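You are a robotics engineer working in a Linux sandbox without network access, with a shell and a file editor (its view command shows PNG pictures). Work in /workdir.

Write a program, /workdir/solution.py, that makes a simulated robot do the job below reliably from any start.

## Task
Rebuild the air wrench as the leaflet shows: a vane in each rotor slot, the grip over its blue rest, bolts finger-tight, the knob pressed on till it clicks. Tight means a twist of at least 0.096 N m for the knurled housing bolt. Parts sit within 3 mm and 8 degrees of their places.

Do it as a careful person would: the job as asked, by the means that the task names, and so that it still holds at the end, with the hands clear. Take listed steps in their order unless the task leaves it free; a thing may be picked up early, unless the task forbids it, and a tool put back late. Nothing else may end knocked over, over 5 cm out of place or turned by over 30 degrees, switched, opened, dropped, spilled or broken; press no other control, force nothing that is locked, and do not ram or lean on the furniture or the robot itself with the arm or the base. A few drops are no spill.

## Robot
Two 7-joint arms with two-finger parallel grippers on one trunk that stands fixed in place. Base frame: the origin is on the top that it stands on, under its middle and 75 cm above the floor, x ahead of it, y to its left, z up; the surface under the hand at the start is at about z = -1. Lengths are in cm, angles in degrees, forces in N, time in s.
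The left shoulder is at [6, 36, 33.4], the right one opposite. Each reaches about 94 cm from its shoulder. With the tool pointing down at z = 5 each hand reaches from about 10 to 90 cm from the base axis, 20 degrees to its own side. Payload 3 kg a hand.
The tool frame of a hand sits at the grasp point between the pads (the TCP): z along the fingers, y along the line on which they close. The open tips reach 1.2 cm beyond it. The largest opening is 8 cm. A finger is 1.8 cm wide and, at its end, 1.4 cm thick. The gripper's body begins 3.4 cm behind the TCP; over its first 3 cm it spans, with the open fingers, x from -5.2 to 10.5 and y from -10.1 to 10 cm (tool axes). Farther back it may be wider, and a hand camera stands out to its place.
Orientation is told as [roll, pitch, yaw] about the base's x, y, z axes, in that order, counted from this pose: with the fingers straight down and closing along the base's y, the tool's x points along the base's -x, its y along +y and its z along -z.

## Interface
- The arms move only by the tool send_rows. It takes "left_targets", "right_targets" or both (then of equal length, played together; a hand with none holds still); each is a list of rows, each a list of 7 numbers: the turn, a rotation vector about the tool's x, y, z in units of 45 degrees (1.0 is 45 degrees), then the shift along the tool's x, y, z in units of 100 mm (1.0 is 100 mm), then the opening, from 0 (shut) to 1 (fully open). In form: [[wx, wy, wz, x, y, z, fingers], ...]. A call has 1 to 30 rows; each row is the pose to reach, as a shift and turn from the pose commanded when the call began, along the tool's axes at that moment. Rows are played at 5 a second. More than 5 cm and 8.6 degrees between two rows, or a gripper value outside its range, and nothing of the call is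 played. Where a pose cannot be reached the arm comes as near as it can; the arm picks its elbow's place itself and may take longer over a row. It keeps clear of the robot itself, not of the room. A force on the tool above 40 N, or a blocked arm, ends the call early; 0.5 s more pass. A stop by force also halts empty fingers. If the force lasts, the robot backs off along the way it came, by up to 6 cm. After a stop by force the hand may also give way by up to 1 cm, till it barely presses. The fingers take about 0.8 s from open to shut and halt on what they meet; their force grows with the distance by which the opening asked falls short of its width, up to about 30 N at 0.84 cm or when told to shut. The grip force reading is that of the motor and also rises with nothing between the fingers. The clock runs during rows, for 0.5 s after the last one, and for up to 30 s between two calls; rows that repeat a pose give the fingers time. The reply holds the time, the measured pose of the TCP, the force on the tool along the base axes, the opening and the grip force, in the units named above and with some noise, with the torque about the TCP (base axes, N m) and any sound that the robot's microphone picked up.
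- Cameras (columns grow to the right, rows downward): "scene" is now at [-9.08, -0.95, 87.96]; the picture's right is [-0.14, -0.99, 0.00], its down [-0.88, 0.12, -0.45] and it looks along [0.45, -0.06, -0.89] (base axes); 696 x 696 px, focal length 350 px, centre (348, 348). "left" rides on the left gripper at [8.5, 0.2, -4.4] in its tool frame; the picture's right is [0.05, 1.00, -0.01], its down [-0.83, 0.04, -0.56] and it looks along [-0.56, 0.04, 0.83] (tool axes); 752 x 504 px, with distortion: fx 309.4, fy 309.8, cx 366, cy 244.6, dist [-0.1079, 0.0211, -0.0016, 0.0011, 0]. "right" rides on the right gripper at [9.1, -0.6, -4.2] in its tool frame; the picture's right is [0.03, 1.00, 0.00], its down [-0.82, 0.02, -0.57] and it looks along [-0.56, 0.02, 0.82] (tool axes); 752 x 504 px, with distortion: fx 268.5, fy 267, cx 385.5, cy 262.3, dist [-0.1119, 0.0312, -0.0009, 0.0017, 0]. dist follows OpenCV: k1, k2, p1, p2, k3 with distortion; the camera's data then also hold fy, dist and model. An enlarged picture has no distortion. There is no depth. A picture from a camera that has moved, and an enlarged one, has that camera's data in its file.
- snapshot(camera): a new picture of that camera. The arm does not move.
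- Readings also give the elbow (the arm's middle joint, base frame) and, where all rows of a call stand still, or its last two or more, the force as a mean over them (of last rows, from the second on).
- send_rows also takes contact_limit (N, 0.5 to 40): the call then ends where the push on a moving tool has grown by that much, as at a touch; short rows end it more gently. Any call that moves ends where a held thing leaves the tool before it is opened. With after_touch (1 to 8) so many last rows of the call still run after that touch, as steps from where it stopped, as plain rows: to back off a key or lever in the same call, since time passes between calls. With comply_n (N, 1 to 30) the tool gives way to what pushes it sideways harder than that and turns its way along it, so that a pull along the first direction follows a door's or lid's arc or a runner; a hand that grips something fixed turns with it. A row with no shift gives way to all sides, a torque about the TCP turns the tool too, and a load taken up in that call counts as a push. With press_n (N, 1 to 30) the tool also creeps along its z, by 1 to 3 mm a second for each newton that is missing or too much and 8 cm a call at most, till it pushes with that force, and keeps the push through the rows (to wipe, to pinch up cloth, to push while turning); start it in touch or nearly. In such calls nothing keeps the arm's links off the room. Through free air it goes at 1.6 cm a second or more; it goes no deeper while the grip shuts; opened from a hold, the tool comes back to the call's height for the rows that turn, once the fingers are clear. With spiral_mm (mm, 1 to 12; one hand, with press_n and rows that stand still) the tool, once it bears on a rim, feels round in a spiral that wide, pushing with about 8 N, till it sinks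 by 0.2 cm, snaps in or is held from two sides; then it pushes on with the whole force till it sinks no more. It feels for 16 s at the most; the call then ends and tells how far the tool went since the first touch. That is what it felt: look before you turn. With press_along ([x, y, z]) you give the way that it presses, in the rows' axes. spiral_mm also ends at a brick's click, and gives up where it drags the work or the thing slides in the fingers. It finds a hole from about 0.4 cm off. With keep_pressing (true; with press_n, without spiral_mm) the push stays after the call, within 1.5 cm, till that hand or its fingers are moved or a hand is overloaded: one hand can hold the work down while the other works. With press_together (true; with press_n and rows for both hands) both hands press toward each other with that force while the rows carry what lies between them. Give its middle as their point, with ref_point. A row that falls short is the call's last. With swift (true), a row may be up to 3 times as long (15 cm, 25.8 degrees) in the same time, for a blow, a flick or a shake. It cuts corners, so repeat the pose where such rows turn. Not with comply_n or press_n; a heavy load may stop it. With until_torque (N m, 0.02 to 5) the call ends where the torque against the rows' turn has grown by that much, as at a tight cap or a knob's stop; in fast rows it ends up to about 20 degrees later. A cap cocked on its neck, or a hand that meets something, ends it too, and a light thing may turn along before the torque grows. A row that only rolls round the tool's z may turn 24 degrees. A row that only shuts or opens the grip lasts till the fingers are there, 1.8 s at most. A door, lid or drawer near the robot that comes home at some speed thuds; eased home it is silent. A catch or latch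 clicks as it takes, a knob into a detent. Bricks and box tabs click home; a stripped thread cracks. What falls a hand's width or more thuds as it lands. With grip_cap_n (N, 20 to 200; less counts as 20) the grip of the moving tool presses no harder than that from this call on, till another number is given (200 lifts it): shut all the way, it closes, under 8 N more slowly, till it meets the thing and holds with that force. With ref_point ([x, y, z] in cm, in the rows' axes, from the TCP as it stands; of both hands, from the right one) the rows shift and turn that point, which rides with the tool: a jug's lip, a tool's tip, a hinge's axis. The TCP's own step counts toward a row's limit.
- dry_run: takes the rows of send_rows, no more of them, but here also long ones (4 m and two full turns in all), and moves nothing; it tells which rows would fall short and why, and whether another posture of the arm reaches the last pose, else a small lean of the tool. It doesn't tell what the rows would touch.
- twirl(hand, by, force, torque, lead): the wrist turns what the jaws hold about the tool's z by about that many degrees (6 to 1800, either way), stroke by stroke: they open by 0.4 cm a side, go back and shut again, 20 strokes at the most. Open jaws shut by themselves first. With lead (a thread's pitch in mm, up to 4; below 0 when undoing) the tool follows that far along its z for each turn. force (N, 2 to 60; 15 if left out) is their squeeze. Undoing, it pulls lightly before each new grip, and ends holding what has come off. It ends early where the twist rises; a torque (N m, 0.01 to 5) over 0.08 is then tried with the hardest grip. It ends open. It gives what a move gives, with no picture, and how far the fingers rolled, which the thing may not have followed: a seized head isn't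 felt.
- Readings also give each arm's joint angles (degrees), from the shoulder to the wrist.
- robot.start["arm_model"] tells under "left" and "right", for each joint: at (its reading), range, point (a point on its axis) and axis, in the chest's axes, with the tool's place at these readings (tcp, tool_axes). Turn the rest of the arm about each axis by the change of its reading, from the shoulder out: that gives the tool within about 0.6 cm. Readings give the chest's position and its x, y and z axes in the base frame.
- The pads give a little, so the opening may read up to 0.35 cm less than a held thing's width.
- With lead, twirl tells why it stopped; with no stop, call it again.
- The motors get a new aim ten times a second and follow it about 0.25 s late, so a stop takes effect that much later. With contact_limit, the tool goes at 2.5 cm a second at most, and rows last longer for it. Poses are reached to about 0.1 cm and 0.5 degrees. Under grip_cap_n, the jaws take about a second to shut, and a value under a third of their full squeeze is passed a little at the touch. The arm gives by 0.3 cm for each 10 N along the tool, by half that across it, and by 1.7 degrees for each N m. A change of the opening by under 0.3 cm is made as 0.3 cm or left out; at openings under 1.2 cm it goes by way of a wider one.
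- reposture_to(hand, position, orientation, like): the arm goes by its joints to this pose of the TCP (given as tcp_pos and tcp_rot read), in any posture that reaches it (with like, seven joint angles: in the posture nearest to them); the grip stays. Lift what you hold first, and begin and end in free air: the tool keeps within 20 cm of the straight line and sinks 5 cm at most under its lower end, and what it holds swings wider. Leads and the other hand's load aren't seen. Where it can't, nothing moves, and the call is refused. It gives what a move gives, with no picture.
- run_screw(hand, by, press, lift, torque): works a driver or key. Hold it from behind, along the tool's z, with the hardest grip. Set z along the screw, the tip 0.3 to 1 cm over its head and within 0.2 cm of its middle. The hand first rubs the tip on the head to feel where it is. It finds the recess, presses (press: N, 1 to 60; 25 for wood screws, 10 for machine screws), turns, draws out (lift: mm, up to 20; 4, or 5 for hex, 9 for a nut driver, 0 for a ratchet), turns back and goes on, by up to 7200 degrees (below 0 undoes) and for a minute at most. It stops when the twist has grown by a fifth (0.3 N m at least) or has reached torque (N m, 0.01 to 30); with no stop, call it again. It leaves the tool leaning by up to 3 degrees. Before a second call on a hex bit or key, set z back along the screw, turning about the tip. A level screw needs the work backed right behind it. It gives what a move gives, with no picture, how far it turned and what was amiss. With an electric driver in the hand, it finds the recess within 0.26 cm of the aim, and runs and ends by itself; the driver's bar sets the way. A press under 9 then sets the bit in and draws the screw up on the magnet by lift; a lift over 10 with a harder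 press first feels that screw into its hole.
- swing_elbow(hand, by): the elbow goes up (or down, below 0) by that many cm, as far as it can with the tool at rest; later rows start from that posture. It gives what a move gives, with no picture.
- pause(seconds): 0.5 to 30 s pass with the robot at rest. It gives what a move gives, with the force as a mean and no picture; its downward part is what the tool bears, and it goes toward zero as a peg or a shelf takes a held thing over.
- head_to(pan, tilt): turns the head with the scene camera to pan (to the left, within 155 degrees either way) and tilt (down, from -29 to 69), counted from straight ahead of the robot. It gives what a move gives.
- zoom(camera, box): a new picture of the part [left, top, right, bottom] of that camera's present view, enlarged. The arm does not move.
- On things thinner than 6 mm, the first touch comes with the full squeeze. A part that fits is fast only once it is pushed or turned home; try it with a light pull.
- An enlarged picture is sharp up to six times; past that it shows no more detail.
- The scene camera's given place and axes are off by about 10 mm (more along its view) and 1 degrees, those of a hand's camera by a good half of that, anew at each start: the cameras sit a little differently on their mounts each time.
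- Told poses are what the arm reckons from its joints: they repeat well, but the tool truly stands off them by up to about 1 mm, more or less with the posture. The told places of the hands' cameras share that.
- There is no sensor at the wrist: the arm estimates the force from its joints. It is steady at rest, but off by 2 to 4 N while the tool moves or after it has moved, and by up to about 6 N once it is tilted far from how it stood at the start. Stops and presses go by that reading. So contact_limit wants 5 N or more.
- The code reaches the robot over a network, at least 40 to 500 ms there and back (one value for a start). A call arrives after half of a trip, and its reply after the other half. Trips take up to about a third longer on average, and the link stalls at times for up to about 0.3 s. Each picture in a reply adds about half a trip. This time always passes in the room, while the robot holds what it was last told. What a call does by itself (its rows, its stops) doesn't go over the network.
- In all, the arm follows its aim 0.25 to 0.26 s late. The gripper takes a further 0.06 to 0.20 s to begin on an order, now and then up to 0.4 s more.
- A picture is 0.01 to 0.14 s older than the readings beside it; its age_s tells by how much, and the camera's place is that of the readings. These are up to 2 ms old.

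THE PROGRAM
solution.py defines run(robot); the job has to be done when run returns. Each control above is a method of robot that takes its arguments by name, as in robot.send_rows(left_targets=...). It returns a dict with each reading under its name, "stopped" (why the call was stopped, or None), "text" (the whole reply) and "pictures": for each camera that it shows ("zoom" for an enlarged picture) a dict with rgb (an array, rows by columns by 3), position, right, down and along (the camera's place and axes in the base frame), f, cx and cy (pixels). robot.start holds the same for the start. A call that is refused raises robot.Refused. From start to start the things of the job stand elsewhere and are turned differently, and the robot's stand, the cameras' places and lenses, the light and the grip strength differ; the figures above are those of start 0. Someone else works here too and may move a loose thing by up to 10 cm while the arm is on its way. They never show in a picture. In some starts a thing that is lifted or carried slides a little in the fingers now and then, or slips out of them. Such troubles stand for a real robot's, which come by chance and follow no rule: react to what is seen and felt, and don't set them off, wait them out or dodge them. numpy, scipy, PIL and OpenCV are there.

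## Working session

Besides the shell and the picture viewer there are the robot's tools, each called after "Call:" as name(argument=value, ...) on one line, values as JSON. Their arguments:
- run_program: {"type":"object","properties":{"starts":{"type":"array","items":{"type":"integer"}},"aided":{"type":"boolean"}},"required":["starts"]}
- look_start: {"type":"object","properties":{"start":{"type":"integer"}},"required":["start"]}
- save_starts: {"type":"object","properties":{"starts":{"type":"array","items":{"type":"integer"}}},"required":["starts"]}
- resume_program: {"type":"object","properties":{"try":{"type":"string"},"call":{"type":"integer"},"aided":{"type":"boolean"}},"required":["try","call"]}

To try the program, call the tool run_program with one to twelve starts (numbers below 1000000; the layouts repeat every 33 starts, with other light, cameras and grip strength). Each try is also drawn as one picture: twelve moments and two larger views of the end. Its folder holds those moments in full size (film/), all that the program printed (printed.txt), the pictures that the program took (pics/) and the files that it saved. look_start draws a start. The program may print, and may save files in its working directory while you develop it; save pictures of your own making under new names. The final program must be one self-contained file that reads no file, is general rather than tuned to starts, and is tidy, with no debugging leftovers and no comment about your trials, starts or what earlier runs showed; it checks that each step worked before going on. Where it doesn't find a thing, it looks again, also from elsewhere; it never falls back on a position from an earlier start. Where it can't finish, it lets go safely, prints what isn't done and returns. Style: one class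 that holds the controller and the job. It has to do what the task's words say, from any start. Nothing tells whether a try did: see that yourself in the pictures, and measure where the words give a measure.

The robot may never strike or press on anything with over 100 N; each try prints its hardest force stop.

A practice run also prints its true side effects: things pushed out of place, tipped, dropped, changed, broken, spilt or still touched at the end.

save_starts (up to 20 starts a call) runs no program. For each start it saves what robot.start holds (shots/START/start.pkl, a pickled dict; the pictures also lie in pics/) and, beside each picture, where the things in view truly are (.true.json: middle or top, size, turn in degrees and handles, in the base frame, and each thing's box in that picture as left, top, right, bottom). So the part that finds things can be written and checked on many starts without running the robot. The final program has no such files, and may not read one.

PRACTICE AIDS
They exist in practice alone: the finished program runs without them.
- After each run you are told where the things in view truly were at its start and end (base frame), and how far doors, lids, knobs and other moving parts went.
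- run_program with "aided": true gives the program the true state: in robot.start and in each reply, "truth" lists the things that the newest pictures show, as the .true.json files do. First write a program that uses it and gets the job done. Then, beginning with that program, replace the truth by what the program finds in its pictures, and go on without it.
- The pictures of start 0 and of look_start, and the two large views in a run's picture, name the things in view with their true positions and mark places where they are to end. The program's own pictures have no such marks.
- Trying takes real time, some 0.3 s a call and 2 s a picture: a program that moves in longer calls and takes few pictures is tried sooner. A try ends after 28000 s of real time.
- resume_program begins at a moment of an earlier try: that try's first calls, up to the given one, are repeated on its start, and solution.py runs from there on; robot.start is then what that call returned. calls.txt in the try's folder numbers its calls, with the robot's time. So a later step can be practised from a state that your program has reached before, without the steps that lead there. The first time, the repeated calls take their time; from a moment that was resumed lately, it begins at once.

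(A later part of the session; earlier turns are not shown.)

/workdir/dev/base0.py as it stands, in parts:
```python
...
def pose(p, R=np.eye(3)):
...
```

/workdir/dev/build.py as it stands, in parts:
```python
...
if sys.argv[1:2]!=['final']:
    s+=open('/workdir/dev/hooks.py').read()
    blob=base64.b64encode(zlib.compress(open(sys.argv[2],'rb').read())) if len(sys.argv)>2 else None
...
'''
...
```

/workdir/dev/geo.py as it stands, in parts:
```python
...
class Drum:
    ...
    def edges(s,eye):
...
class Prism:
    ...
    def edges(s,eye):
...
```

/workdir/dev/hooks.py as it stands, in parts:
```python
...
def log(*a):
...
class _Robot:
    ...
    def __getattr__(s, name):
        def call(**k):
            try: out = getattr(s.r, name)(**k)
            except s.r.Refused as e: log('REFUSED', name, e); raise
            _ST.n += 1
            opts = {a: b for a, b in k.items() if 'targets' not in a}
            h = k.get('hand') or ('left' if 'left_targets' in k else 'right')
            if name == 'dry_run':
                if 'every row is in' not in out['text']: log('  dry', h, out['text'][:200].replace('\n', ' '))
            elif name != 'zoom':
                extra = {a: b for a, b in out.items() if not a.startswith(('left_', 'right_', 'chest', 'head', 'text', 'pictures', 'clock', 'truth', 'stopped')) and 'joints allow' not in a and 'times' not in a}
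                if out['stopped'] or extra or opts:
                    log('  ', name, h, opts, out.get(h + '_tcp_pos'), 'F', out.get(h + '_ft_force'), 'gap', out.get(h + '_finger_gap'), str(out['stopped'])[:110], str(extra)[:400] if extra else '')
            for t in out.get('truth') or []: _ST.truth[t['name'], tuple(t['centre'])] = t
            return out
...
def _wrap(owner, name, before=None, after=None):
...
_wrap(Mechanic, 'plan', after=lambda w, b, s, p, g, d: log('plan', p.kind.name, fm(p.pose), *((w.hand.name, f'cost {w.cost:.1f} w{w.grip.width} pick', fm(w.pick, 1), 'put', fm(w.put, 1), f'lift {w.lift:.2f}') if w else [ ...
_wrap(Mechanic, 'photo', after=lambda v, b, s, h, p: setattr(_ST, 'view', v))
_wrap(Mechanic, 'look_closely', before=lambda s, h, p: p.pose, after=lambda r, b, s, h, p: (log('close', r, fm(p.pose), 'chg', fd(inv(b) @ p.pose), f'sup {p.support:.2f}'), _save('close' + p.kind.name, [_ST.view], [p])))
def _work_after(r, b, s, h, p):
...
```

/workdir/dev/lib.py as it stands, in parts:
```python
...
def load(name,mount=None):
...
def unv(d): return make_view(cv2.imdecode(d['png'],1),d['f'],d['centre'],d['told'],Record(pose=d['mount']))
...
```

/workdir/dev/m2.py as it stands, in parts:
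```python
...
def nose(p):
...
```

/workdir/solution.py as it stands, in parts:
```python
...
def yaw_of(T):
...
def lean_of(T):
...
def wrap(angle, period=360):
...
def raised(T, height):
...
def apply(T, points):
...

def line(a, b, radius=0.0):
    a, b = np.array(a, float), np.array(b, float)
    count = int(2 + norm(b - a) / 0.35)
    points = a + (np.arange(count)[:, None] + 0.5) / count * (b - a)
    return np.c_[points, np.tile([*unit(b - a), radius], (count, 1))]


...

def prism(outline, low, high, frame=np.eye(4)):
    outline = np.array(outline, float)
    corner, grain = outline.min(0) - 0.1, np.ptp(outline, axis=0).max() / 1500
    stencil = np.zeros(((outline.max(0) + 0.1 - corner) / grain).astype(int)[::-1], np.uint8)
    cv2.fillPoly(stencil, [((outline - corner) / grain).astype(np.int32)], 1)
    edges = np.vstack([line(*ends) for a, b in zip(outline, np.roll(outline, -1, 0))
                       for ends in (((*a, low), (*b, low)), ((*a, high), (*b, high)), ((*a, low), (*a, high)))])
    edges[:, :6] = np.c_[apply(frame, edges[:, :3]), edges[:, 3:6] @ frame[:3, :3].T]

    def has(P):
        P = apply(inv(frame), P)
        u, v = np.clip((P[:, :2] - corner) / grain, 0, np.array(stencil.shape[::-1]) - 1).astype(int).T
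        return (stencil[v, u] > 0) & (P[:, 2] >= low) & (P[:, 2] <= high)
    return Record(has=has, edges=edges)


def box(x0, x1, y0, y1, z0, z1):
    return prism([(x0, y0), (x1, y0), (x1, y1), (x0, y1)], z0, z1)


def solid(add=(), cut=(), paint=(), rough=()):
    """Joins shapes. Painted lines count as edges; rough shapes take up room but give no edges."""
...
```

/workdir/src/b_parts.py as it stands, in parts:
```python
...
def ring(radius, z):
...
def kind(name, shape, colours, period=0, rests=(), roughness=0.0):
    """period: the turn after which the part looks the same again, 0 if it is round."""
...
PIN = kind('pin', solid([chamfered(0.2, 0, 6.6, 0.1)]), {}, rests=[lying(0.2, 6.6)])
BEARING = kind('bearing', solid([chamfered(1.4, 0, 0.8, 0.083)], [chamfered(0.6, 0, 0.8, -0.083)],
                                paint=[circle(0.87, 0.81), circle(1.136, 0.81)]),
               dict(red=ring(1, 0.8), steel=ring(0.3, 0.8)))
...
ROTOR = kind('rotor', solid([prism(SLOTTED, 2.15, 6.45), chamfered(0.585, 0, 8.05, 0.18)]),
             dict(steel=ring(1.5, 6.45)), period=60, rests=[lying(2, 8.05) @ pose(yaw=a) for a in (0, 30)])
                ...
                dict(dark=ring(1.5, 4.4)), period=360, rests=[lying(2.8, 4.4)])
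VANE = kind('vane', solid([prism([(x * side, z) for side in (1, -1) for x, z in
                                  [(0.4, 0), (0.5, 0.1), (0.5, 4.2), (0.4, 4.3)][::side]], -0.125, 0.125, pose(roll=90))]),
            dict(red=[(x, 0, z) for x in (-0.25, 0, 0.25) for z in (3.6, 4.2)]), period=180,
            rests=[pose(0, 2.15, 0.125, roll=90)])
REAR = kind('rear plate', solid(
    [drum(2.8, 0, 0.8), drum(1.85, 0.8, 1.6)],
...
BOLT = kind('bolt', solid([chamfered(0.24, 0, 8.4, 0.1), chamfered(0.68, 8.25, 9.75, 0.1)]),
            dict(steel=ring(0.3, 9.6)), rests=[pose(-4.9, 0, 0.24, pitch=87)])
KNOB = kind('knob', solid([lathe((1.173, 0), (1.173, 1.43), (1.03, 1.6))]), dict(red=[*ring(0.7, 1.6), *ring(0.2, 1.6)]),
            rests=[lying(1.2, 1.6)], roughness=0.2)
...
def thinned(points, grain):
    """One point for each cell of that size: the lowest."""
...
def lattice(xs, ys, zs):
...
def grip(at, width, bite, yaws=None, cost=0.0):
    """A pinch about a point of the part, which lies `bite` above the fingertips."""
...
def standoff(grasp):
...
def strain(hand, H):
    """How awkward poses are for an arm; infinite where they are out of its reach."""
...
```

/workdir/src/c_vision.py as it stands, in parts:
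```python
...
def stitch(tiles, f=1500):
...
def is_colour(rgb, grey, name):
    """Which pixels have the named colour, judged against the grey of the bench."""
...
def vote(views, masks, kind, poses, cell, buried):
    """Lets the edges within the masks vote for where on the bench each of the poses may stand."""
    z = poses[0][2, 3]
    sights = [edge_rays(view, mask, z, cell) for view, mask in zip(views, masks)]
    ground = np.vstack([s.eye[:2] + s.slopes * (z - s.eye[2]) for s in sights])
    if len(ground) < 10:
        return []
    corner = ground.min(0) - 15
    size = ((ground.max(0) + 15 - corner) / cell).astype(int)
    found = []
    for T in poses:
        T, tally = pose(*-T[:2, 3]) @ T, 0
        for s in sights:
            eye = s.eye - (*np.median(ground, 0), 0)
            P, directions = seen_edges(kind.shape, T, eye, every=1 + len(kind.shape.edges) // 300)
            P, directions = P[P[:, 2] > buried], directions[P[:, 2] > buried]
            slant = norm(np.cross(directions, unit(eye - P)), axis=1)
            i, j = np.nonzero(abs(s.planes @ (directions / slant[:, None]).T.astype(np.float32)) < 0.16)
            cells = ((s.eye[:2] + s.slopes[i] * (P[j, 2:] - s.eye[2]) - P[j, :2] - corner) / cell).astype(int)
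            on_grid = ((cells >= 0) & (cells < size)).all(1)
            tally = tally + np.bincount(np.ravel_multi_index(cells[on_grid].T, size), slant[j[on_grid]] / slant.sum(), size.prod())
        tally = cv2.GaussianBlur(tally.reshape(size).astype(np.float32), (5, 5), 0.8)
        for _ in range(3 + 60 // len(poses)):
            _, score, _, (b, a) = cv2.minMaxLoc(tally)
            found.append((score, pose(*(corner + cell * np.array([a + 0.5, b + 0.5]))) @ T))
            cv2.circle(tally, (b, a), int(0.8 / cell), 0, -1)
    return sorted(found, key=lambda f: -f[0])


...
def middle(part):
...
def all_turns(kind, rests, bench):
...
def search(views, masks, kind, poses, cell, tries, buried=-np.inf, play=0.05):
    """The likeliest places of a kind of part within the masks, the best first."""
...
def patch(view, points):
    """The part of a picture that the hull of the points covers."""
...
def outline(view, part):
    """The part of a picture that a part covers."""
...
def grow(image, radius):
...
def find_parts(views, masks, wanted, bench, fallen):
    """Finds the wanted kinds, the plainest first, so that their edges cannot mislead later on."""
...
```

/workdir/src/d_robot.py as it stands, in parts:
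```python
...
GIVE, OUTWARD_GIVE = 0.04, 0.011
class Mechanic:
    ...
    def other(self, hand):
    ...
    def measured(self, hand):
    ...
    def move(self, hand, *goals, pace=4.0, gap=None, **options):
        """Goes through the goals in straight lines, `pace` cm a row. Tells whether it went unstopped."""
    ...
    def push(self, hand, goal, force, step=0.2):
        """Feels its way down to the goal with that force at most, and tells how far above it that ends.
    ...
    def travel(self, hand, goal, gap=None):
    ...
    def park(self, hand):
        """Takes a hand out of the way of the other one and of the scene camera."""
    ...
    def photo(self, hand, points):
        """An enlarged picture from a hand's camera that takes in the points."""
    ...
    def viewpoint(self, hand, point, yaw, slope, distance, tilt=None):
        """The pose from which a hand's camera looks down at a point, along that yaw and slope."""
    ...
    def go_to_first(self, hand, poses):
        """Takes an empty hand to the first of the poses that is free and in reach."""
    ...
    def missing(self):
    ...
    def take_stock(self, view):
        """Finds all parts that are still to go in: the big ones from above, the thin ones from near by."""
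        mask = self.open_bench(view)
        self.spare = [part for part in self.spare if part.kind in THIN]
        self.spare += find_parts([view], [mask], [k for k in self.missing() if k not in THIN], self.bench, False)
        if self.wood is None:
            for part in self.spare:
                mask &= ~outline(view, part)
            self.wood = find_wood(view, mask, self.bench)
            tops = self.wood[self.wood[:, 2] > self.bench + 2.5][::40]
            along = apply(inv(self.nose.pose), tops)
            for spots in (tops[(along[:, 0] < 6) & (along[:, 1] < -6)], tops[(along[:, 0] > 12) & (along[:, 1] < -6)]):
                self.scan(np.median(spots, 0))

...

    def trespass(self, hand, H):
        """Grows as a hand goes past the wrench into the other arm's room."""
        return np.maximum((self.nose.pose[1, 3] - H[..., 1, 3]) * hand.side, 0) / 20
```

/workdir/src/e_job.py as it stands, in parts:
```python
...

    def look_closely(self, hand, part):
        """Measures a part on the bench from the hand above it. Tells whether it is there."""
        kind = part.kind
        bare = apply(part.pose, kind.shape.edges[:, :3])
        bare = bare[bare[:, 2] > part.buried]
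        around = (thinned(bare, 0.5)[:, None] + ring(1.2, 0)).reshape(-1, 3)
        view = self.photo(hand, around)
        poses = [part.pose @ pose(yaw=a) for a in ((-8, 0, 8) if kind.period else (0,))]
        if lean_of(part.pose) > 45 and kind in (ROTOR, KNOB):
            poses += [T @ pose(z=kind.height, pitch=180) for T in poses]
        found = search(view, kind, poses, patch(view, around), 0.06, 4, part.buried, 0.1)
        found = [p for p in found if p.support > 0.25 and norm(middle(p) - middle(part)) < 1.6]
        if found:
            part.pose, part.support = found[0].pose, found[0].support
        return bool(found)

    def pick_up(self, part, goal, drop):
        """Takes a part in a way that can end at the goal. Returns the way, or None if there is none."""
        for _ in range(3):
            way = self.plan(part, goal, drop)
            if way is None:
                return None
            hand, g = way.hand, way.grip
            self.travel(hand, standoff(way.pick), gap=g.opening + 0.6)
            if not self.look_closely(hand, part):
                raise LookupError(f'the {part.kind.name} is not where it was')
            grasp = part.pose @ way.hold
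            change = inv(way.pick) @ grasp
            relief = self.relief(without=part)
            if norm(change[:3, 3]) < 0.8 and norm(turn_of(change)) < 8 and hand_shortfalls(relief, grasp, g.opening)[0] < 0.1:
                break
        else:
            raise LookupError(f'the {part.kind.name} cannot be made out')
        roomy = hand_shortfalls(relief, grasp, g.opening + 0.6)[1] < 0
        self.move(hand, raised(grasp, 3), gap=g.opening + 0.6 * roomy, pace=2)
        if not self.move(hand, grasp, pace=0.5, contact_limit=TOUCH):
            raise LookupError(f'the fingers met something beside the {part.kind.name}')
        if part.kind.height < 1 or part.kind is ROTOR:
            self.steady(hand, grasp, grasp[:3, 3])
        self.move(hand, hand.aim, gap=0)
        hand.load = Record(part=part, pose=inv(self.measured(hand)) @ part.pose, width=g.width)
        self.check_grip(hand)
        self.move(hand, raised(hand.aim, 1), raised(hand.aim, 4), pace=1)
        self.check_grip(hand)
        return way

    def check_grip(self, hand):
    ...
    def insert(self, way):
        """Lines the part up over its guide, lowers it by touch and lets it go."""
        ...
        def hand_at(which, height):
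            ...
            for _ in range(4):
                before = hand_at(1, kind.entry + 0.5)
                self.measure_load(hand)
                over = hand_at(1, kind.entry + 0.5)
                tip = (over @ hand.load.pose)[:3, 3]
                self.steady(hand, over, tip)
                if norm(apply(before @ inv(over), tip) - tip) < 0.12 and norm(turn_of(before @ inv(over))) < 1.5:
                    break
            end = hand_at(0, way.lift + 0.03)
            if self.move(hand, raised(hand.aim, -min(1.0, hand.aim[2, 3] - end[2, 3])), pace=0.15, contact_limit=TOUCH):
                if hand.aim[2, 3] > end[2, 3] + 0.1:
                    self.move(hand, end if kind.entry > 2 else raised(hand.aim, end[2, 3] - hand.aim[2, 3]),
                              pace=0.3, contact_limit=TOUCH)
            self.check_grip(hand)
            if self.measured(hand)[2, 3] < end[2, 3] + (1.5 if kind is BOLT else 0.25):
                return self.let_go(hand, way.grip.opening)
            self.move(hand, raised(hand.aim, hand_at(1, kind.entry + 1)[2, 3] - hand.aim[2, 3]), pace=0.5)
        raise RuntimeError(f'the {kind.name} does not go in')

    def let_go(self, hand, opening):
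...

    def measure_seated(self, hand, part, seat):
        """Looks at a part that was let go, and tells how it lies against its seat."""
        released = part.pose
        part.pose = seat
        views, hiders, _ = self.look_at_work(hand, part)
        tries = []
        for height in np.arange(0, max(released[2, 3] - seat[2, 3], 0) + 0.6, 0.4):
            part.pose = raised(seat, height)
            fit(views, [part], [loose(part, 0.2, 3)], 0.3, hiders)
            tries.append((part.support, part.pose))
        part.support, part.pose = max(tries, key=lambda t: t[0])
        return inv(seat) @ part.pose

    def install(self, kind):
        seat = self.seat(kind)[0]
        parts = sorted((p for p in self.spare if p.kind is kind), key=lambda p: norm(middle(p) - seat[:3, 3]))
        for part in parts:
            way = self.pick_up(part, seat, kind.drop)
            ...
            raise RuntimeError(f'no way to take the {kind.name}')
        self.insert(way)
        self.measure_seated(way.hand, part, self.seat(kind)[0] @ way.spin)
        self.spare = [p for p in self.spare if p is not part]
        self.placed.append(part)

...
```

```bash
cd /workdir; for i in 0 4 7 5; do echo == $i; grep -v "dry\|head_to\|calibrated" runs/014_start$i/log.txt | cut -c1-480; done
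```

```text
== 0
[54 100s] find_parts 9 False hou(43.1,-37.2,-0.3|y118.6 l9.8)0.82 cov(28.6,29.4,-0.9|y-2.9 l0.2)0.59 cyl(33.8,19.9,-0.9|y49.8 l0.4)0.74 fro(11.8,19.7,-0.9|y41.1 l0.5)0.72 rea(44.1,-22.0,-0.9|y-133.0 l0.3)0.65 bea(12.1,3.9,-0.9|y0.0 l0.1)0.62 bea(46.7,-7.4,-0.9|y-0.0 l0.0)0.53 kno(46.8,14.3,-0.9|y0.0 l0.2)0.59 rot(16.5,-8.5,-0.9|y45.2 l0.6)0.47
[65 122s] find_parts 10 False van(24.5,-3.2,-0.3|y1.4 l0.2)0.40 van(24.4,-6.7,-0.3|y0.4 l0.9)0.34 van(24.5,0.3,-0.3|y-179.8 l0.1)0.34 van(24.7,7.2,-0.4|y3.5 l0.7)0.31 van(24.6,3.8,-0.3|y-178.2 l0.3)0.30
[75 137s] find_parts 5 False bol(25.0,-32.0,-0.9|y-0.0 l1.8)0.43 bol(24.9,-36.0,-0.9|y-0.0 l2.0)0.40 bol(24.8,-40.0,-0.9|y-0.1 l2.0)0.37 pin(22.2,-27.4,-0.9|y-0.1 l1.5)0.45
[75 137s] scene mount (0.14,-1.12,-0.28|0.2,-0.9,-1.5) missing ['vane']
[75 137s] END wall 112 cpu 23
== 4
[54 82s] find_parts 9 False hou(41.1,-40.5,-0.4|y-55.6 l0.1)0.74 cov(47.6,-12.7,-0.4|y55.3 l0.1)0.49 cyl(19.0,27.1,-0.4|y43.6 l0.3)0.73 fro(33.3,29.8,-0.4|y168.0 l0.3)0.78 rea(44.6,-3.6,-0.4|y33.9 l0.1)0.67 bea(19.6,14.7,-0.4|y-0.0 l0.1)0.61 bea(45.7,9.2,-0.4|y0.0 l0.1)0.50 kno(39.8,13.0,-0.4|y-0.0 l0.1)0.61 rot(47.7,-23.2,-0.4|y-3.8 l0.4)0.48
[65 101s] find_parts 10 False van(22.4,-9.4,0.2|y2.5 l1.1)0.36 van(21.9,-2.4,0.2|y4.9 l0.6)0.34 van(22.1,-5.9,0.2|y1.0 l0.6)0.33 van(21.7,1.0,0.2|y3.1 l0.9)0.29
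[75 113s] find_parts 6 False bol(24.9,-34.6,-0.3|y0.1 l1.4)0.39 bol(25.1,-38.6,-0.3|y-0.1 l1.4)0.38 bol(25.4,-42.5,-0.3|y0.1 l1.4)0.37 pin(24.6,-30.6,-0.4|y0.0 l0.9)0.49
[75 113s] scene mount (0.53,-0.45,0.22|0.5,0.1,0.6) missing ['vane', 'vane']
[75 113s] END wall 105 cpu 23
== 7
[54 80s] find_parts 9 False hou(39.2,-48.3,-0.3|y-100.3 l10.1)0.70 cov(56.1,-31.0,-0.6|y68.4 l0.3)0.56 cyl(32.3,8.1,-0.7|y-28.4 l0.5)0.60 fro(36.4,18.1,-0.6|y70.2 l0.5)0.72 rea(26.2,16.3,-0.6|y21.9 l0.6)0.65 bea(13.5,24.7,-0.6|y0.0 l0.3)0.57 bea(45.0,12.1,-0.6|y0.0 l0.1)0.45 kno(28.5,-3.1,-0.6|y0.0 l0.0)0.45 rot(30.1,-17.6,1.6|y78.5 l92.7)0.36
[65 101s] find_parts 10 False van(26.4,-11.7,-0.0|y4.8 l0.5)0.38 van(25.7,-4.7,-0.0|y6.7 l1.1)0.38 van(26.0,-8.2,-0.0|y7.0 l0.4)0.35 van(25.3,-1.2,-0.0|y6.9 l1.0)0.33 van(25.0,2.3,0.0|y6.1 l0.8)0.30
[75 112s] find_parts 5 False bol(29.7,-33.2,-0.6|y0.1 l1.7)0.41 bol(30.5,-41.2,-0.6|y-0.1 l2.2)0.40 bol(30.1,-37.2,-0.6|y-0.0 l0.1)0.38 pin(29.2,-29.2,-0.6|y0.0 l0.4)0.43
[75 112s] scene mount (-1.19,1.83,-0.33|1.0,0.8,-0.3) missing ['vane']
[75 112s] END wall 102 cpu 25
== 5
[55 98s] find_parts 9 False hou(33.8,-38.4,-0.2|y-70.5 l10.3)0.73 cov(28.5,48.3,-0.8|y89.5 l0.1)0.35 cyl(32.3,32.6,-0.8|y-60.9 l0.3)0.80 fro(30.3,-10.2,-0.8|y8.0 l0.4)0.70 rea(45.7,-9.0,-0.8|y35.3 l0.1)0.67 bea(4.1,18.0,-0.8|y-0.0 l0.1)0.66 bea(13.4,6.0,-0.8|y0.0 l0.1)0.63 kno(42.2,6.3,-0.8|y-0.0 l0.1)0.54 rot(43.2,16.7,-0.8|y27.6 l0.6)0.52
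[65 116s] find_parts 10 False van(20.1,-1.8,-0.3|y3.3 l0.6)0.35 bol(19.7,2.5,-0.8|y-0.0 l1.4)0.45 bol(13.5,10.1,-0.8|y0.0 l1.2)0.34 pin(23.7,-3.9,-0.8|y0.0 l0.8)0.41
[79 141s] find_parts 6 False bol(22.0,-23.4,-0.8|y-0.2 l1.9)0.39
[79 141s] scene mount (-0.86,-0.87,1.52|-1.0,-0.5,0.6) missing ['vane', 'vane', 'vane', 'vane', 'vane']
[79 141s] END wall 116 cpu 22
```

```bash
cd /workdir; rm -f pics/t.png; python3 dev/tile.py 1 0.5 1 runs/014_start4/o0065_find.jpg runs/014_start5/o0065_find.jpg; python3 -c "
import cv2; print(cv2.imread('pics/t.png').shape)"
```

```text
(1128, 1400, 3)
```

View /workdir/pics/t.png

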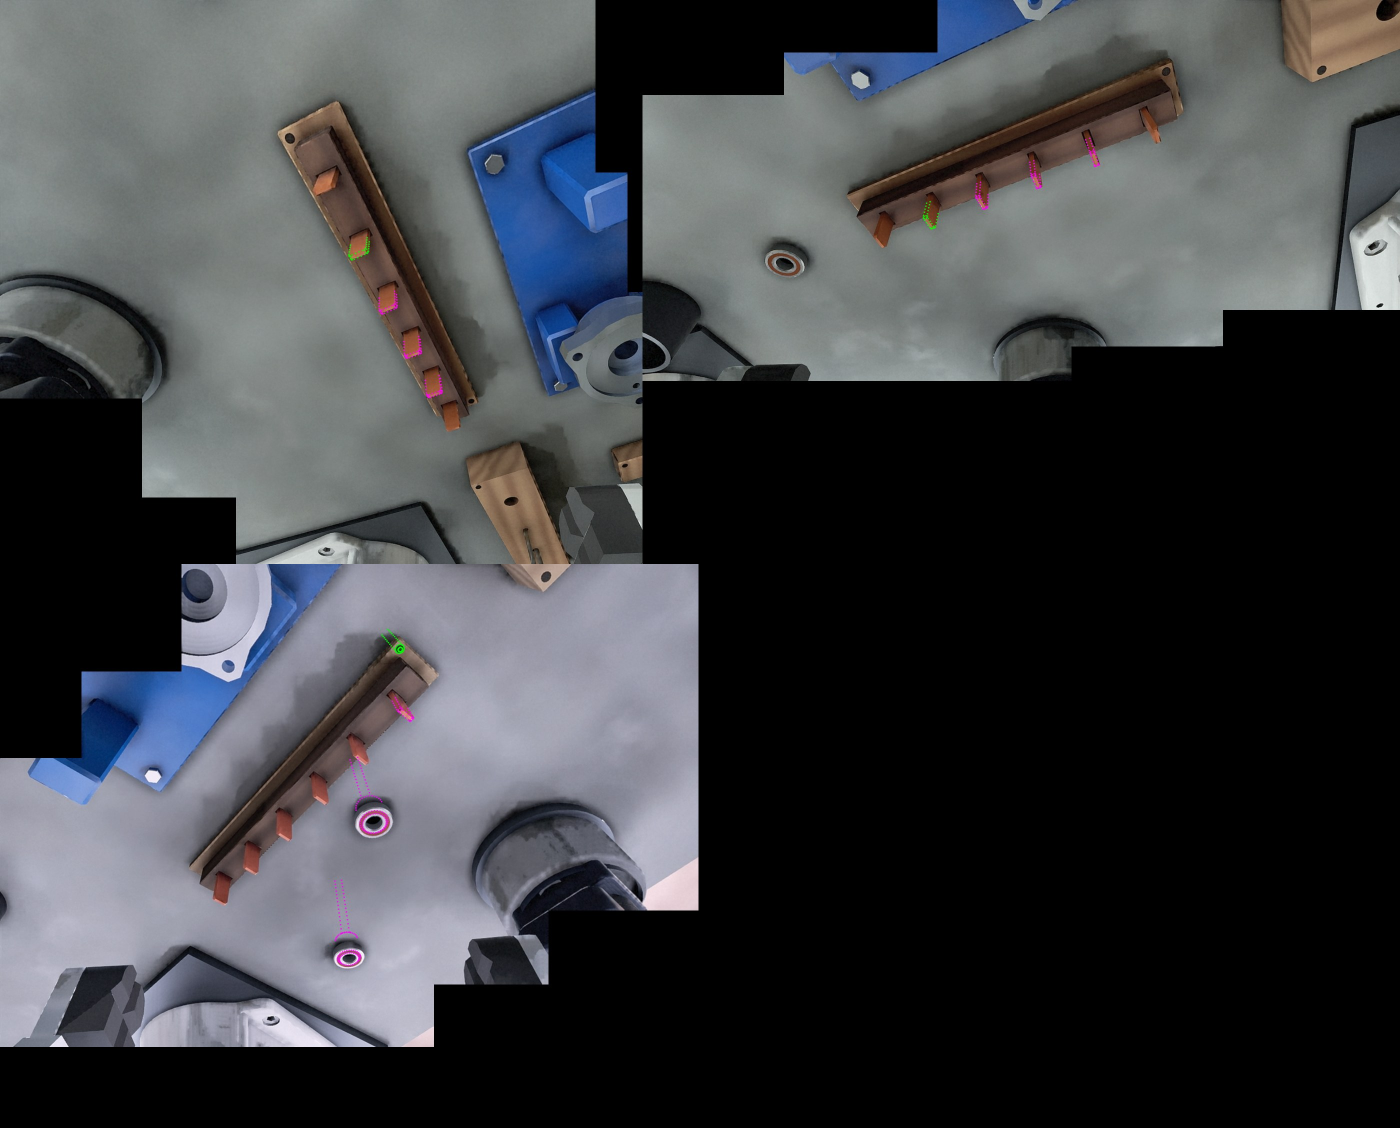

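```bash
cd /workdir; python3 - <<'EOF'
p='/workdir/src/b_parts.py'; s=open(p).read()
a=s.index("VANE = kind("); b=s.index("REAR = kind(")
s=s[:a]+'''VANE = kind('vane', solid([box(-0.5, 0.5, -0.125, 0.125, 0, 4.3, spacing=0.18)]),
            dict(red=[(x, 0, z) for x in (-0.25, 0, 0.25) for z in (3.6, 4.1)]), period=180,
            rests=[pose(0, 2.15, 0.125, roll=90)])
'''+s[b:]
open(p,'w').write(s)
p='/workdir/src/a_geometry.py'; s=open(p).read()
s=s.replace("def line(a, b, radius=0.0):","def line(a, b, radius=0.0, spacing=0.35):").replace("count = int(2 + norm(b - a) / 0.35)","count = int(1.5 + norm(b - a) / spacing)")
s=s.replace("def prism(outline, low, high, frame=np.eye(4)):","def prism(outline, low, high, frame=np.eye(4), spacing=0.35):").replace("[line(*ends) for","[line(*ends, spacing=spacing) for")
s=s.replace("def box(x0, x1, y0, y1, z0, z1):\n    return prism([(x0, y0), (x1, y0), (x1, y1), (x0, y1)], z0, z1)","def box(x0, x1, y0, y1, z0, z1, spacing=0.35):\n    return prism([(x0, y0), (x1, y0), (x1, y1), (x0, y1)], z0, z1, spacing=spacing)")
open(p,'w').write(s)
EOF
cat > dev/t4.py <<'EOF'
from lib import *
for f in sys.argv[1:]:
    vs,ms,wanted,bench,fallen=pickle.load(open(f,'rb')); vs=[unv(v) for v in vs]; ms=[np.unpackbits(m)[:v.rgb[...,0].size].reshape(v.rgb.shape[:2])>0 for m,v in zip(ms,vs)]
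    for k in (VANE,BOLT,PIN):
        t=time.time(); zs=[m&(grow(is_colour(v.rgb,v.grey,'red').astype('u1'),12)>0) for m,v in zip(ms,vs)] if k is VANE else ms
        r=search(vs,zs,k,all_turns(k,k.rests[:1],bench),.08,26 if k is VANE else 12,bench+3.1)
        print(f[-22:],k.name,' '.join(f'{p.pose[0,3]:.1f},{p.pose[1,3]:.1f}:{p.support:.2f}/{p.score:.2f}' for p in r[:8 if k is VANE else 4]),round(time.time()-t,1))
EOF
cd dev; export OMP_NUM_THREADS=1; python3 t4.py ../runs/014_start{0,4,7,5}/f0065.pkl
```

```text
Traceback (most recent call last):
  File "/workdir/dev/t4.py", line 1, in <module>
    from lib import *
  File "/workdir/dev/lib.py", line 2, in <module>
    for f in sorted(glob.glob('/workdir/src/[a-y]_*.py')): exec(compile(open(f).read(),f,'exec'))
                                                                ~~~~~~~^^^^^^^^^^^^^^^^^^^^^^^^^
  File "/workdir/src/e_job.py", line 4
    def seat(self, kind):
IndentationError: unexpected indent
```

```bash
cd /workdir/dev; python3 - <<'EOF'
s=open('lib.py').read()
s=s.replace("for f in sorted(glob.glob('/workdir/src/[a-y]_*.py')): exec(compile(open(f).read(),f,'exec'))","_src=''.join(open(f).read() for f in sorted(glob.glob('/workdir/src/[a-y]_*.py'))); open('/tmp/all.py','w').write(_src); exec(compile(_src,'/tmp/all.py','exec'))")
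open('lib.py','w').write(s)
EOF
export OMP_NUM_THREADS=1; python3 t4.py ../runs/014_start{0,4,7,5}/f0065.pkl
```

```text
s/014_start0/f0065.pkl vane 24.4,-10.2:0.43/0.43 24.5,0.3:0.42/0.42 24.5,-3.2:0.39/0.39 24.4,-6.7:0.36/0.36 24.6,3.7:0.35/0.35 24.7,7.2:0.34/0.34 13.1,4.3:0.08/0.03 0.7
s/014_start0/f0065.pkl bolt 19.4,7.5:0.21/0.21 17.9,-6.3:0.18/0.18 12.5,6.0:0.15/0.15 15.8,-6.4:0.14/0.14 0.3
s/014_start0/f0065.pkl pin 14.9,-7.8:0.22/0.22 16.1,-6.7:0.21/0.21 35.5,2.6:0.19/0.19 18.1,-6.8:0.18/0.18 0.2
s/014_start4/f0065.pkl vane 22.1,-5.9:0.39/0.39 22.4,-9.4:0.39/0.39 21.9,-2.4:0.36/0.36 21.4,4.6:0.36/0.36 21.6,1.0:0.35/0.35 23.8,4.1:0.22/0.22 24.2,-3.0:0.22/0.22 24.1,2.3:0.19/0.16 0.7
s/014_start4/f0065.pkl bolt 25.2,6.2:0.23/0.23 14.7,-21.8:0.13/0.13 28.7,4.5:0.10/0.08 23.0,7.0:0.11/0.05 0.3
s/014_start4/f0065.pkl pin 26.6,-13.5:0.25/0.25 21.6,7.2:0.24/0.24 24.6,-9.3:0.24/0.24 24.0,-20.5:0.21/0.21 0.2
s/014_start7/f0065.pkl vane 25.7,-4.7:0.42/0.42 26.4,-11.7:0.41/0.41 26.1,-8.2:0.41/0.41 25.3,-1.2:0.39/0.39 25.0,2.3:0.36/0.36 24.6,5.8:0.32/0.32 0.6
s/014_start7/f0065.pkl bolt 34.0,11.0:0.28/0.28 22.3,14.0:0.11/0.11 36.3,-4.2:0.17/0.10 31.2,10.6:0.10/0.10 0.3
s/014_start7/f0065.pkl pin 36.1,0.6:0.18/0.18 31.5,5.3:0.15/0.15 30.7,10.6:0.14/0.14 35.3,3.6:0.13/0.13 0.2
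s/014_start5/f0065.pkl vane 21.6,-3.4:0.43/0.43 20.2,-1.8:0.35/0.35 19.9,5.2:0.34/0.34 22.8,-0.6:0.30/0.30 21.4,-9.9:0.20/0.10 19.9,-10.7:0.18/0.03 0.3
s/014_start5/f0065.pkl bolt 19.7,2.4:0.45/0.45 13.4,10.0:0.33/0.33 31.5,-1.1:0.21/0.21 22.8,-9.4:0.21/0.11 0.2
s/014_start5/f0065.pkl pin 23.7,-3.9:0.40/0.40 21.1,-10.3:0.22/0.22 21.7,-3.2:0.17/0.17 30.4,10.8:0.17/0.17 0.1
```

```bash
cd /workdir; python3 - <<'EOF'
p='/workdir/src/c_vision.py'; s=open(p).read()
s=s.replace("for _ in range(3 + 60 // len(poses)):","for _ in range(min(3 + 250 // len(poses), 60)):")
open(p,'w').write(s)
p='/workdir/src/d_robot.py'; s=open(p).read()
a=s.index("            tops = self.wood["); b=s.index('    def trespass(')
s=s[:a]+'''            tops = self.wood[self.wood[:, 2] > self.bench + 2.5][::10]
            x, y, _ = apply(inv(self.nose.pose), tops).T
            for holder, room in (((x < 6) & (y < -6), lattice((-3.5, 3.5), (-1.5, 1.5), (2.5, 5.5))),
                                 ((x > 12) & (y < -6), lattice((-2, 7), (-3, 3), (3, 10.5)))):
                frame = pose(*np.median(tops[holder], 0)[:2], self.bench, yaw_of(self.nose.pose))
                self.scan([apply(frame, room + (along, 0, 0)) for along in (-7, 0, 7)])

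    def scan(self, rooms, fallen=False):
        """Looks for the missing parts from two sides with the hands' cameras. Each room is a set of corner points."""
        spot = np.mean(rooms, (0, 1))
        posts = [(hand, self.viewpoint(hand, spot, yaw, slope, 25))
                 for hand in self.hands for yaw in range(10, 360, 20) for slope in (56, 42)]
        views, yaws = [], []
        for hand, H in sorted(posts, key=lambda post: strain(*post) + self.trespass(*post)):
            if len(views) < 2 and all(50 < abs(wrap(yaw_of(H) - yaw)) < 130 for yaw in yaws):
                self.park(self.other(hand))
                if self.go_to_first(hand, [H]):
                    views.append(stitch([self.photo(hand, room) for room in rooms], 1200))
                    yaws.append(yaw_of(H))
        masks = [cv2.erode((view.rgb.max(2) > 0).astype(np.uint8), np.ones((9, 9))) > 0 for view in views]
        for view, mask in zip(views, masks):
            for part in [self.nose, *self.placed, *self.spare]:
                mask &= ~outline(view, part)
        if views:
            self.spare += find_parts(views, masks, self.missing(), self.bench, fallen)

'''+s[b:]
open(p,'w').write(s)

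p='/workdir/src/e_job.py'; s=open(p).read()
a=s.index("    def look_closely("); b=s.index('    def pick_up(')
s=s[:a]+'''    def look_closely(self, way, part):
        """Measures a part on the bench from two sides, and ends over it. Tells whether it is there."""
        hand, kind, over = way.hand, part.kind, standoff(way.pick)
        bare = apply(part.pose, kind.shape.edges[:, :3])
        around = (thinned(bare[bare[:, 2] > part.buried], 0.5)[:, None] + ring(1.2, 0)).reshape(-1, 3)
        pivot = pose(*middle(part))
        aside = [pivot @ pose(z=z, yaw=a) @ inv(pivot) @ over for z in (1, 6) for a in (40, -40)]
        views = [self.photo(hand, around)] if self.go_to_first(hand, sorted(aside, key=lambda H: strain(hand, H) + H[2, 3])) else []
        self.travel(hand, over, gap=way.grip.opening + 0.6)
        views.append(self.photo(hand, around))
        poses = [part.pose @ pose(yaw=a) for a in ((-8, 0, 8) if kind.period else (0,))]
        if lean_of(part.pose) > 45 and kind in (ROTOR, KNOB):
            poses += [T @ pose(z=kind.height, pitch=180) for T in poses]
        found = search(views, [patch(view, around) for view in views], kind, poses, 0.08, 4, part.buried, 0.3)
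        found = [p for p in found if p.support > 0.25 and norm(middle(p) - middle(part)) < 1.6]
        if found:
            part.pose, part.support = found[0].pose, found[0].support
        return bool(found)

'''+s[b:]
s=s.replace('''            self.travel(hand, standoff(way.pick), gap=g.opening + 0.6)
            if not self.look_closely(hand, part):''','''            if not self.look_closely(way, part):''')
a=s.index("            end = hand_at(0, way.lift + 0.03)"); b=s.index("            self.move(hand, raised(hand.aim, hand_at(1, kind.entry + 1)")
s=s[:a]+'''            end = hand_at(0, way.lift)
            entered = raised(hand.aim, -min(0.9, hand.aim[2, 3] - end[2, 3]))
            left = self.push(hand, entered, 5, 0.15)
            if left < 0.33:
                if entered[2, 3] > end[2, 3] + 0.1:
                    left = self.push(hand, end if kind.entry > 2 else raised(entered, end[2, 3] - entered[2, 3]), 25 if kind is PIN else 8, 0.3)
                self.check_grip(hand)
                if left < (1.5 if kind is BOLT else 0.3):
                    return self.let_go(hand, way.grip.opening)
'''+s[b:]
s=s.replace('''    def measure_seated(''','''    def press(self, hand, point, force):
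        """Presses on a point with the tips of the shut fingers, and tells at what height they came to rest."""
        over = pose(*point, yaw_of(hand.aim)) @ pose(z=1.2 + 0.5)
        self.move(hand, raised(over, 2), gap=0)
        self.move(hand, over)
        height = point[2] - 1.5 + self.push(hand, raised(over, -2), force, 0.25)
        self.move(hand, raised(over, 4), gap=5)
        return height

    def measure_seated(''')
s=s.replace('''        self.insert(way)
''','''        self.insert(way)
        if kind in (BEARING, PIN, KNOB):
            self.press(way.hand, apply(part.pose, (0, 0, kind.height)), 25)
''')
open(p,'w').write(s)
p='/workdir/dev/hooks.py'; s=open(p).read()
s=s.replace("setattr(_ST, 'view', v))","setattr(_ST, 'views', [*getattr(_ST, 'views', []), v][-2:]))").replace("[_ST.view]","_ST.views")
s=s.replace("#MORE","""_ST.trace = []
_wrap(Mechanic, 'send', after=lambda r, b, s, h, poses, **k: _ST.trace.append((h.aim, s.measured(h), s.reading[h.name + '_ft_force'])))
def _push_after(r, b, s, h, goal, force, *a):
    off = h.load.pose if h.load else pose(z=-1.2)
    log(f'  push {force}N left {r:.2f}:', ' '.join('%.2f/%.0f' % ((inv(s.nose.pose) @ m @ off)[2, 3], (m[2, 3] - a[2, 3]) / GIVE) for a, m, f in _ST.trace), 'xy', (inv(s.nose.pose) @ s.measured(h) @ off)[:2, 3].round(2), 'Fmax', max((f for a, m, f in _ST.trace), key=norm, default=0))
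_wrap(Mechanic, 'push', before=lambda *a: _ST.trace.clear(), after=_push_after)
#MORE""")
s=s.replace("if out['stopped'] or extra or opts:","if out['stopped'] or extra or name not in ('send_rows', 'pause', 'head_to') or set(opts) - {'contact_limit'}:")
open(p,'w').write(s)
EOF
cd dev; python3 build.py -
```

```text
1414 lines
```

Call:
run_program(starts=[0,4,3])

```text
start 0: the program ran to its end; ended at 238 s after 133 calls; force stops 0; side effects: none; picture: runs/015_start0/film.png
truly, at the start (base frame, cm): motor bearing middle [46.7, -7.4, -0.6], turned 27.0 degrees; brass front plate middle [11.9, 19.6, -0.6], turned 41.0 degrees; slotted rotor middle [16.6, -8.5, 3.1], turned -165.0 degrees; dark motor cylinder middle [33.9, 19.8, 1.2], turned 50.0 degrees; silver rear plate middle [44.1, -22.0, -0.2], turned -133.0 degrees; motor bearing middle [12.1, 3.9, -0.6], turned -154.0 degrees; teal wrench housing middle [46.3, -42.9, 1.8], turned 119.0 degrees; black back cover middle [29.1, 29.2, 0.3], turned -3.0 degrees; knurled housing bolt middle [25.1, -32.1, 3.9], turned -91.0 degrees; knurled housing bolt middle [25.1, -36.1, 3.9], turned -91.0 degrees; knurled housing bolt middle [25.0, -40.1, 3.9], turned -91.0 degrees; red power knob middle [46.8, 14.2, -0.2], turned 126.0 degrees; leaflet middle [64.3, -6.3, 11.9], turned -84.0 degrees
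truly, at the end (base frame, cm): motor bearing middle [36.4, -8.7, 4.4], turned -34.0 degrees; dowel pin middle [22.1, -27.4, 2.3], turned -106.0 degrees; brass front plate middle [11.9, 19.6, -0.6], turned 41.0 degrees; slotted rotor middle [16.6, -8.5, 3.1], turned -165.0 degrees; dark motor cylinder middle [33.9, 19.8, 1.2], turned 50.0 degrees; rotor vane middle [24.5, -3.2, 1.8], turned -1.0 degrees; rotor vane middle [24.4, -6.7, 1.8], turned -1.0 degrees; rotor vane middle [24.3, -10.2, 1.8], turned -1.0 degrees; silver rear plate middle [44.1, -22.0, -0.2], turned -133.0 degrees; motor bearing middle [12.1, 3.9, -0.6], turned -154.0 degrees; teal wrench housing middle [46.3, -42.9, 1.8], turned 119.0 degrees; black back cover middle [29.1, 29.2, 0.3], turned -3.0 degrees; knurled housing bolt middle [25.1, -32.1, 3.9], turned -91.0 degrees; knurled housing bolt middle [25.1, -36.1, 3.9], turned -91.0 degrees; knurled housing bolt middle [25.0, -40.1, 3.9], turned -91.0 degrees; red power knob middle [46.8, 14.2, -0.2], turned 126.0 degrees
EXC

start 4: the program ran to its end; ended at 403 s after 309 calls; force stops 0; side effects: wrench cylinder is still touched; picture: runs/015_start4/film.png
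truly, at the start (base frame, cm): motor bearing middle [19.6, 14.8, 0.0], turned 13.0 degrees; brass front plate middle [33.3, 29.9, 0.0], turned 168.0 degrees; slotted rotor middle [47.7, -23.1, 3.6], turned 26.0 degrees; dark motor cylinder middle [19.0, 27.3, 1.8], turned 43.0 degrees; silver rear plate middle [44.6, -3.5, 0.4], turned 34.0 degrees; motor bearing middle [45.7, 9.3, 0.0], turned 80.0 degrees; teal wrench housing middle [37.7, -35.3, 2.9], turned -55.0 degrees; black back cover middle [47.2, -12.6, 0.9], turned 175.0 degrees; knurled housing bolt middle [25.0, -34.5, 4.5], turned -87.0 degrees; knurled housing bolt middle [25.3, -38.5, 4.5], turned -87.0 degrees; knurled housing bolt middle [25.5, -42.5, 4.5], turned -87.0 degrees; red power knob middle [39.8, 13.1, 0.4], turned 165.0 degrees; leaflet middle [60.8, 6.5, 12.5], turned -85.0 degrees
truly, at the end (base frame, cm): motor bearing middle [19.6, 14.8, 0.0], turned 13.0 degrees; brass front plate middle [34.5, -10.3, 5.8], turned -87.0 degrees; slotted rotor middle [34.4, -10.3, 8.0], turned 32.0 degrees; dark motor cylinder middle [19.0, 27.2, 14.6], turned 43.0 degrees; rotor vane middle [21.5, 4.7, 2.3], turned 3.0 degrees; rotor vane middle [21.7, 1.2, 2.3], turned 3.0 degrees; silver rear plate middle [44.6, -3.5, 0.4], turned 34.0 degrees; motor bearing middle [34.4, -10.3, 5.0], turned -17.0 degrees; teal wrench housing middle [37.7, -35.3, 2.9], turned -55.0 degrees; black back cover middle [47.2, -12.6, 0.9], turned 175.0 degrees; knurled housing bolt middle [25.0, -34.5, 4.5], turned -87.0 degrees; knurled housing bolt middle [25.3, -38.5, 4.5], turned -87.0 degrees; red power knob middle [39.8, 13.1, 0.4], turned 165.0 degrees
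EXC

start 3: the program ran to its end; ended at 497 s after 376 calls; force stops 0; side effects: wrench front plate is still touched; picture: runs/015_start3/film.png
truly, at the start (base frame, cm): motor bearing middle [29.0, 23.2, -0.4], turned -46.0 degrees; brass front plate middle [28.6, 36.6, -0.4], turned 57.0 degrees; slotted rotor middle [27.6, -1.1, 3.3], turned -30.0 degrees; dark motor cylinder middle [41.3, 24.5, 1.4], turned 147.0 degrees; silver rear plate middle [46.2, -14.3, 0.0], turned 74.0 degrees; motor bearing middle [10.2, 15.5, -0.4], turned -30.0 degrees; teal wrench housing middle [31.7, -24.3, 2.0], turned 93.0 degrees; black back cover middle [44.7, 8.9, 0.5], turned 72.0 degrees; knurled housing bolt middle [22.2, -17.4, 4.1], turned -93.0 degrees; knurled housing bolt middle [22.0, -21.4, 4.1], turned -93.0 degrees; knurled housing bolt middle [21.8, -25.4, 4.1], turned -93.0 degrees; red power knob middle [42.1, 53.9, 0.0], turned -165.0 degrees; leaflet middle [61.9, 16.2, 12.1], turned -88.0 degrees
truly, at the end (base frame, cm): motor bearing middle [34.1, 5.7, 4.6], turned -39.0 degrees; dowel pin middle [34.0, 2.7, 7.5], turned -100.0 degrees; brass front plate middle [33.9, 5.3, 12.1], turned -86.0 degrees; slotted rotor middle [27.6, -1.1, 3.3], turned -30.0 degrees; dark motor cylinder middle [41.3, 24.5, 1.4], turned 147.0 degrees; rotor vane middle [22.6, 15.0, 2.0], turned -3.0 degrees; rotor vane middle [22.4, 11.5, 2.0], turned -3.0 degrees; rotor vane middle [22.2, 8.0, 2.0], turned -3.0 degrees; rotor vane middle [22.1, 4.5, 2.0], turned -3.0 degrees; silver rear plate middle [46.2, -14.3, 0.0], turned 74.0 degrees; motor bearing middle [10.2, 15.5, -0.4], turned -30.0 degrees; teal wrench housing middle [31.7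, -24.3, 2.0], turned 93.0 degrees; black back cover middle [44.7, 8.9, 0.5], turned 72.0 degrees; knurled housing bolt middle [22.2, -17.4, 4.1], turned -93.0 degrees; knurled housing bolt middle [22.0, -21.4, 4.1], turned -93.0 degrees; knurled housing bolt middle [21.8, -25.4, 4.1], turned -93.0 degrees
EXC
```

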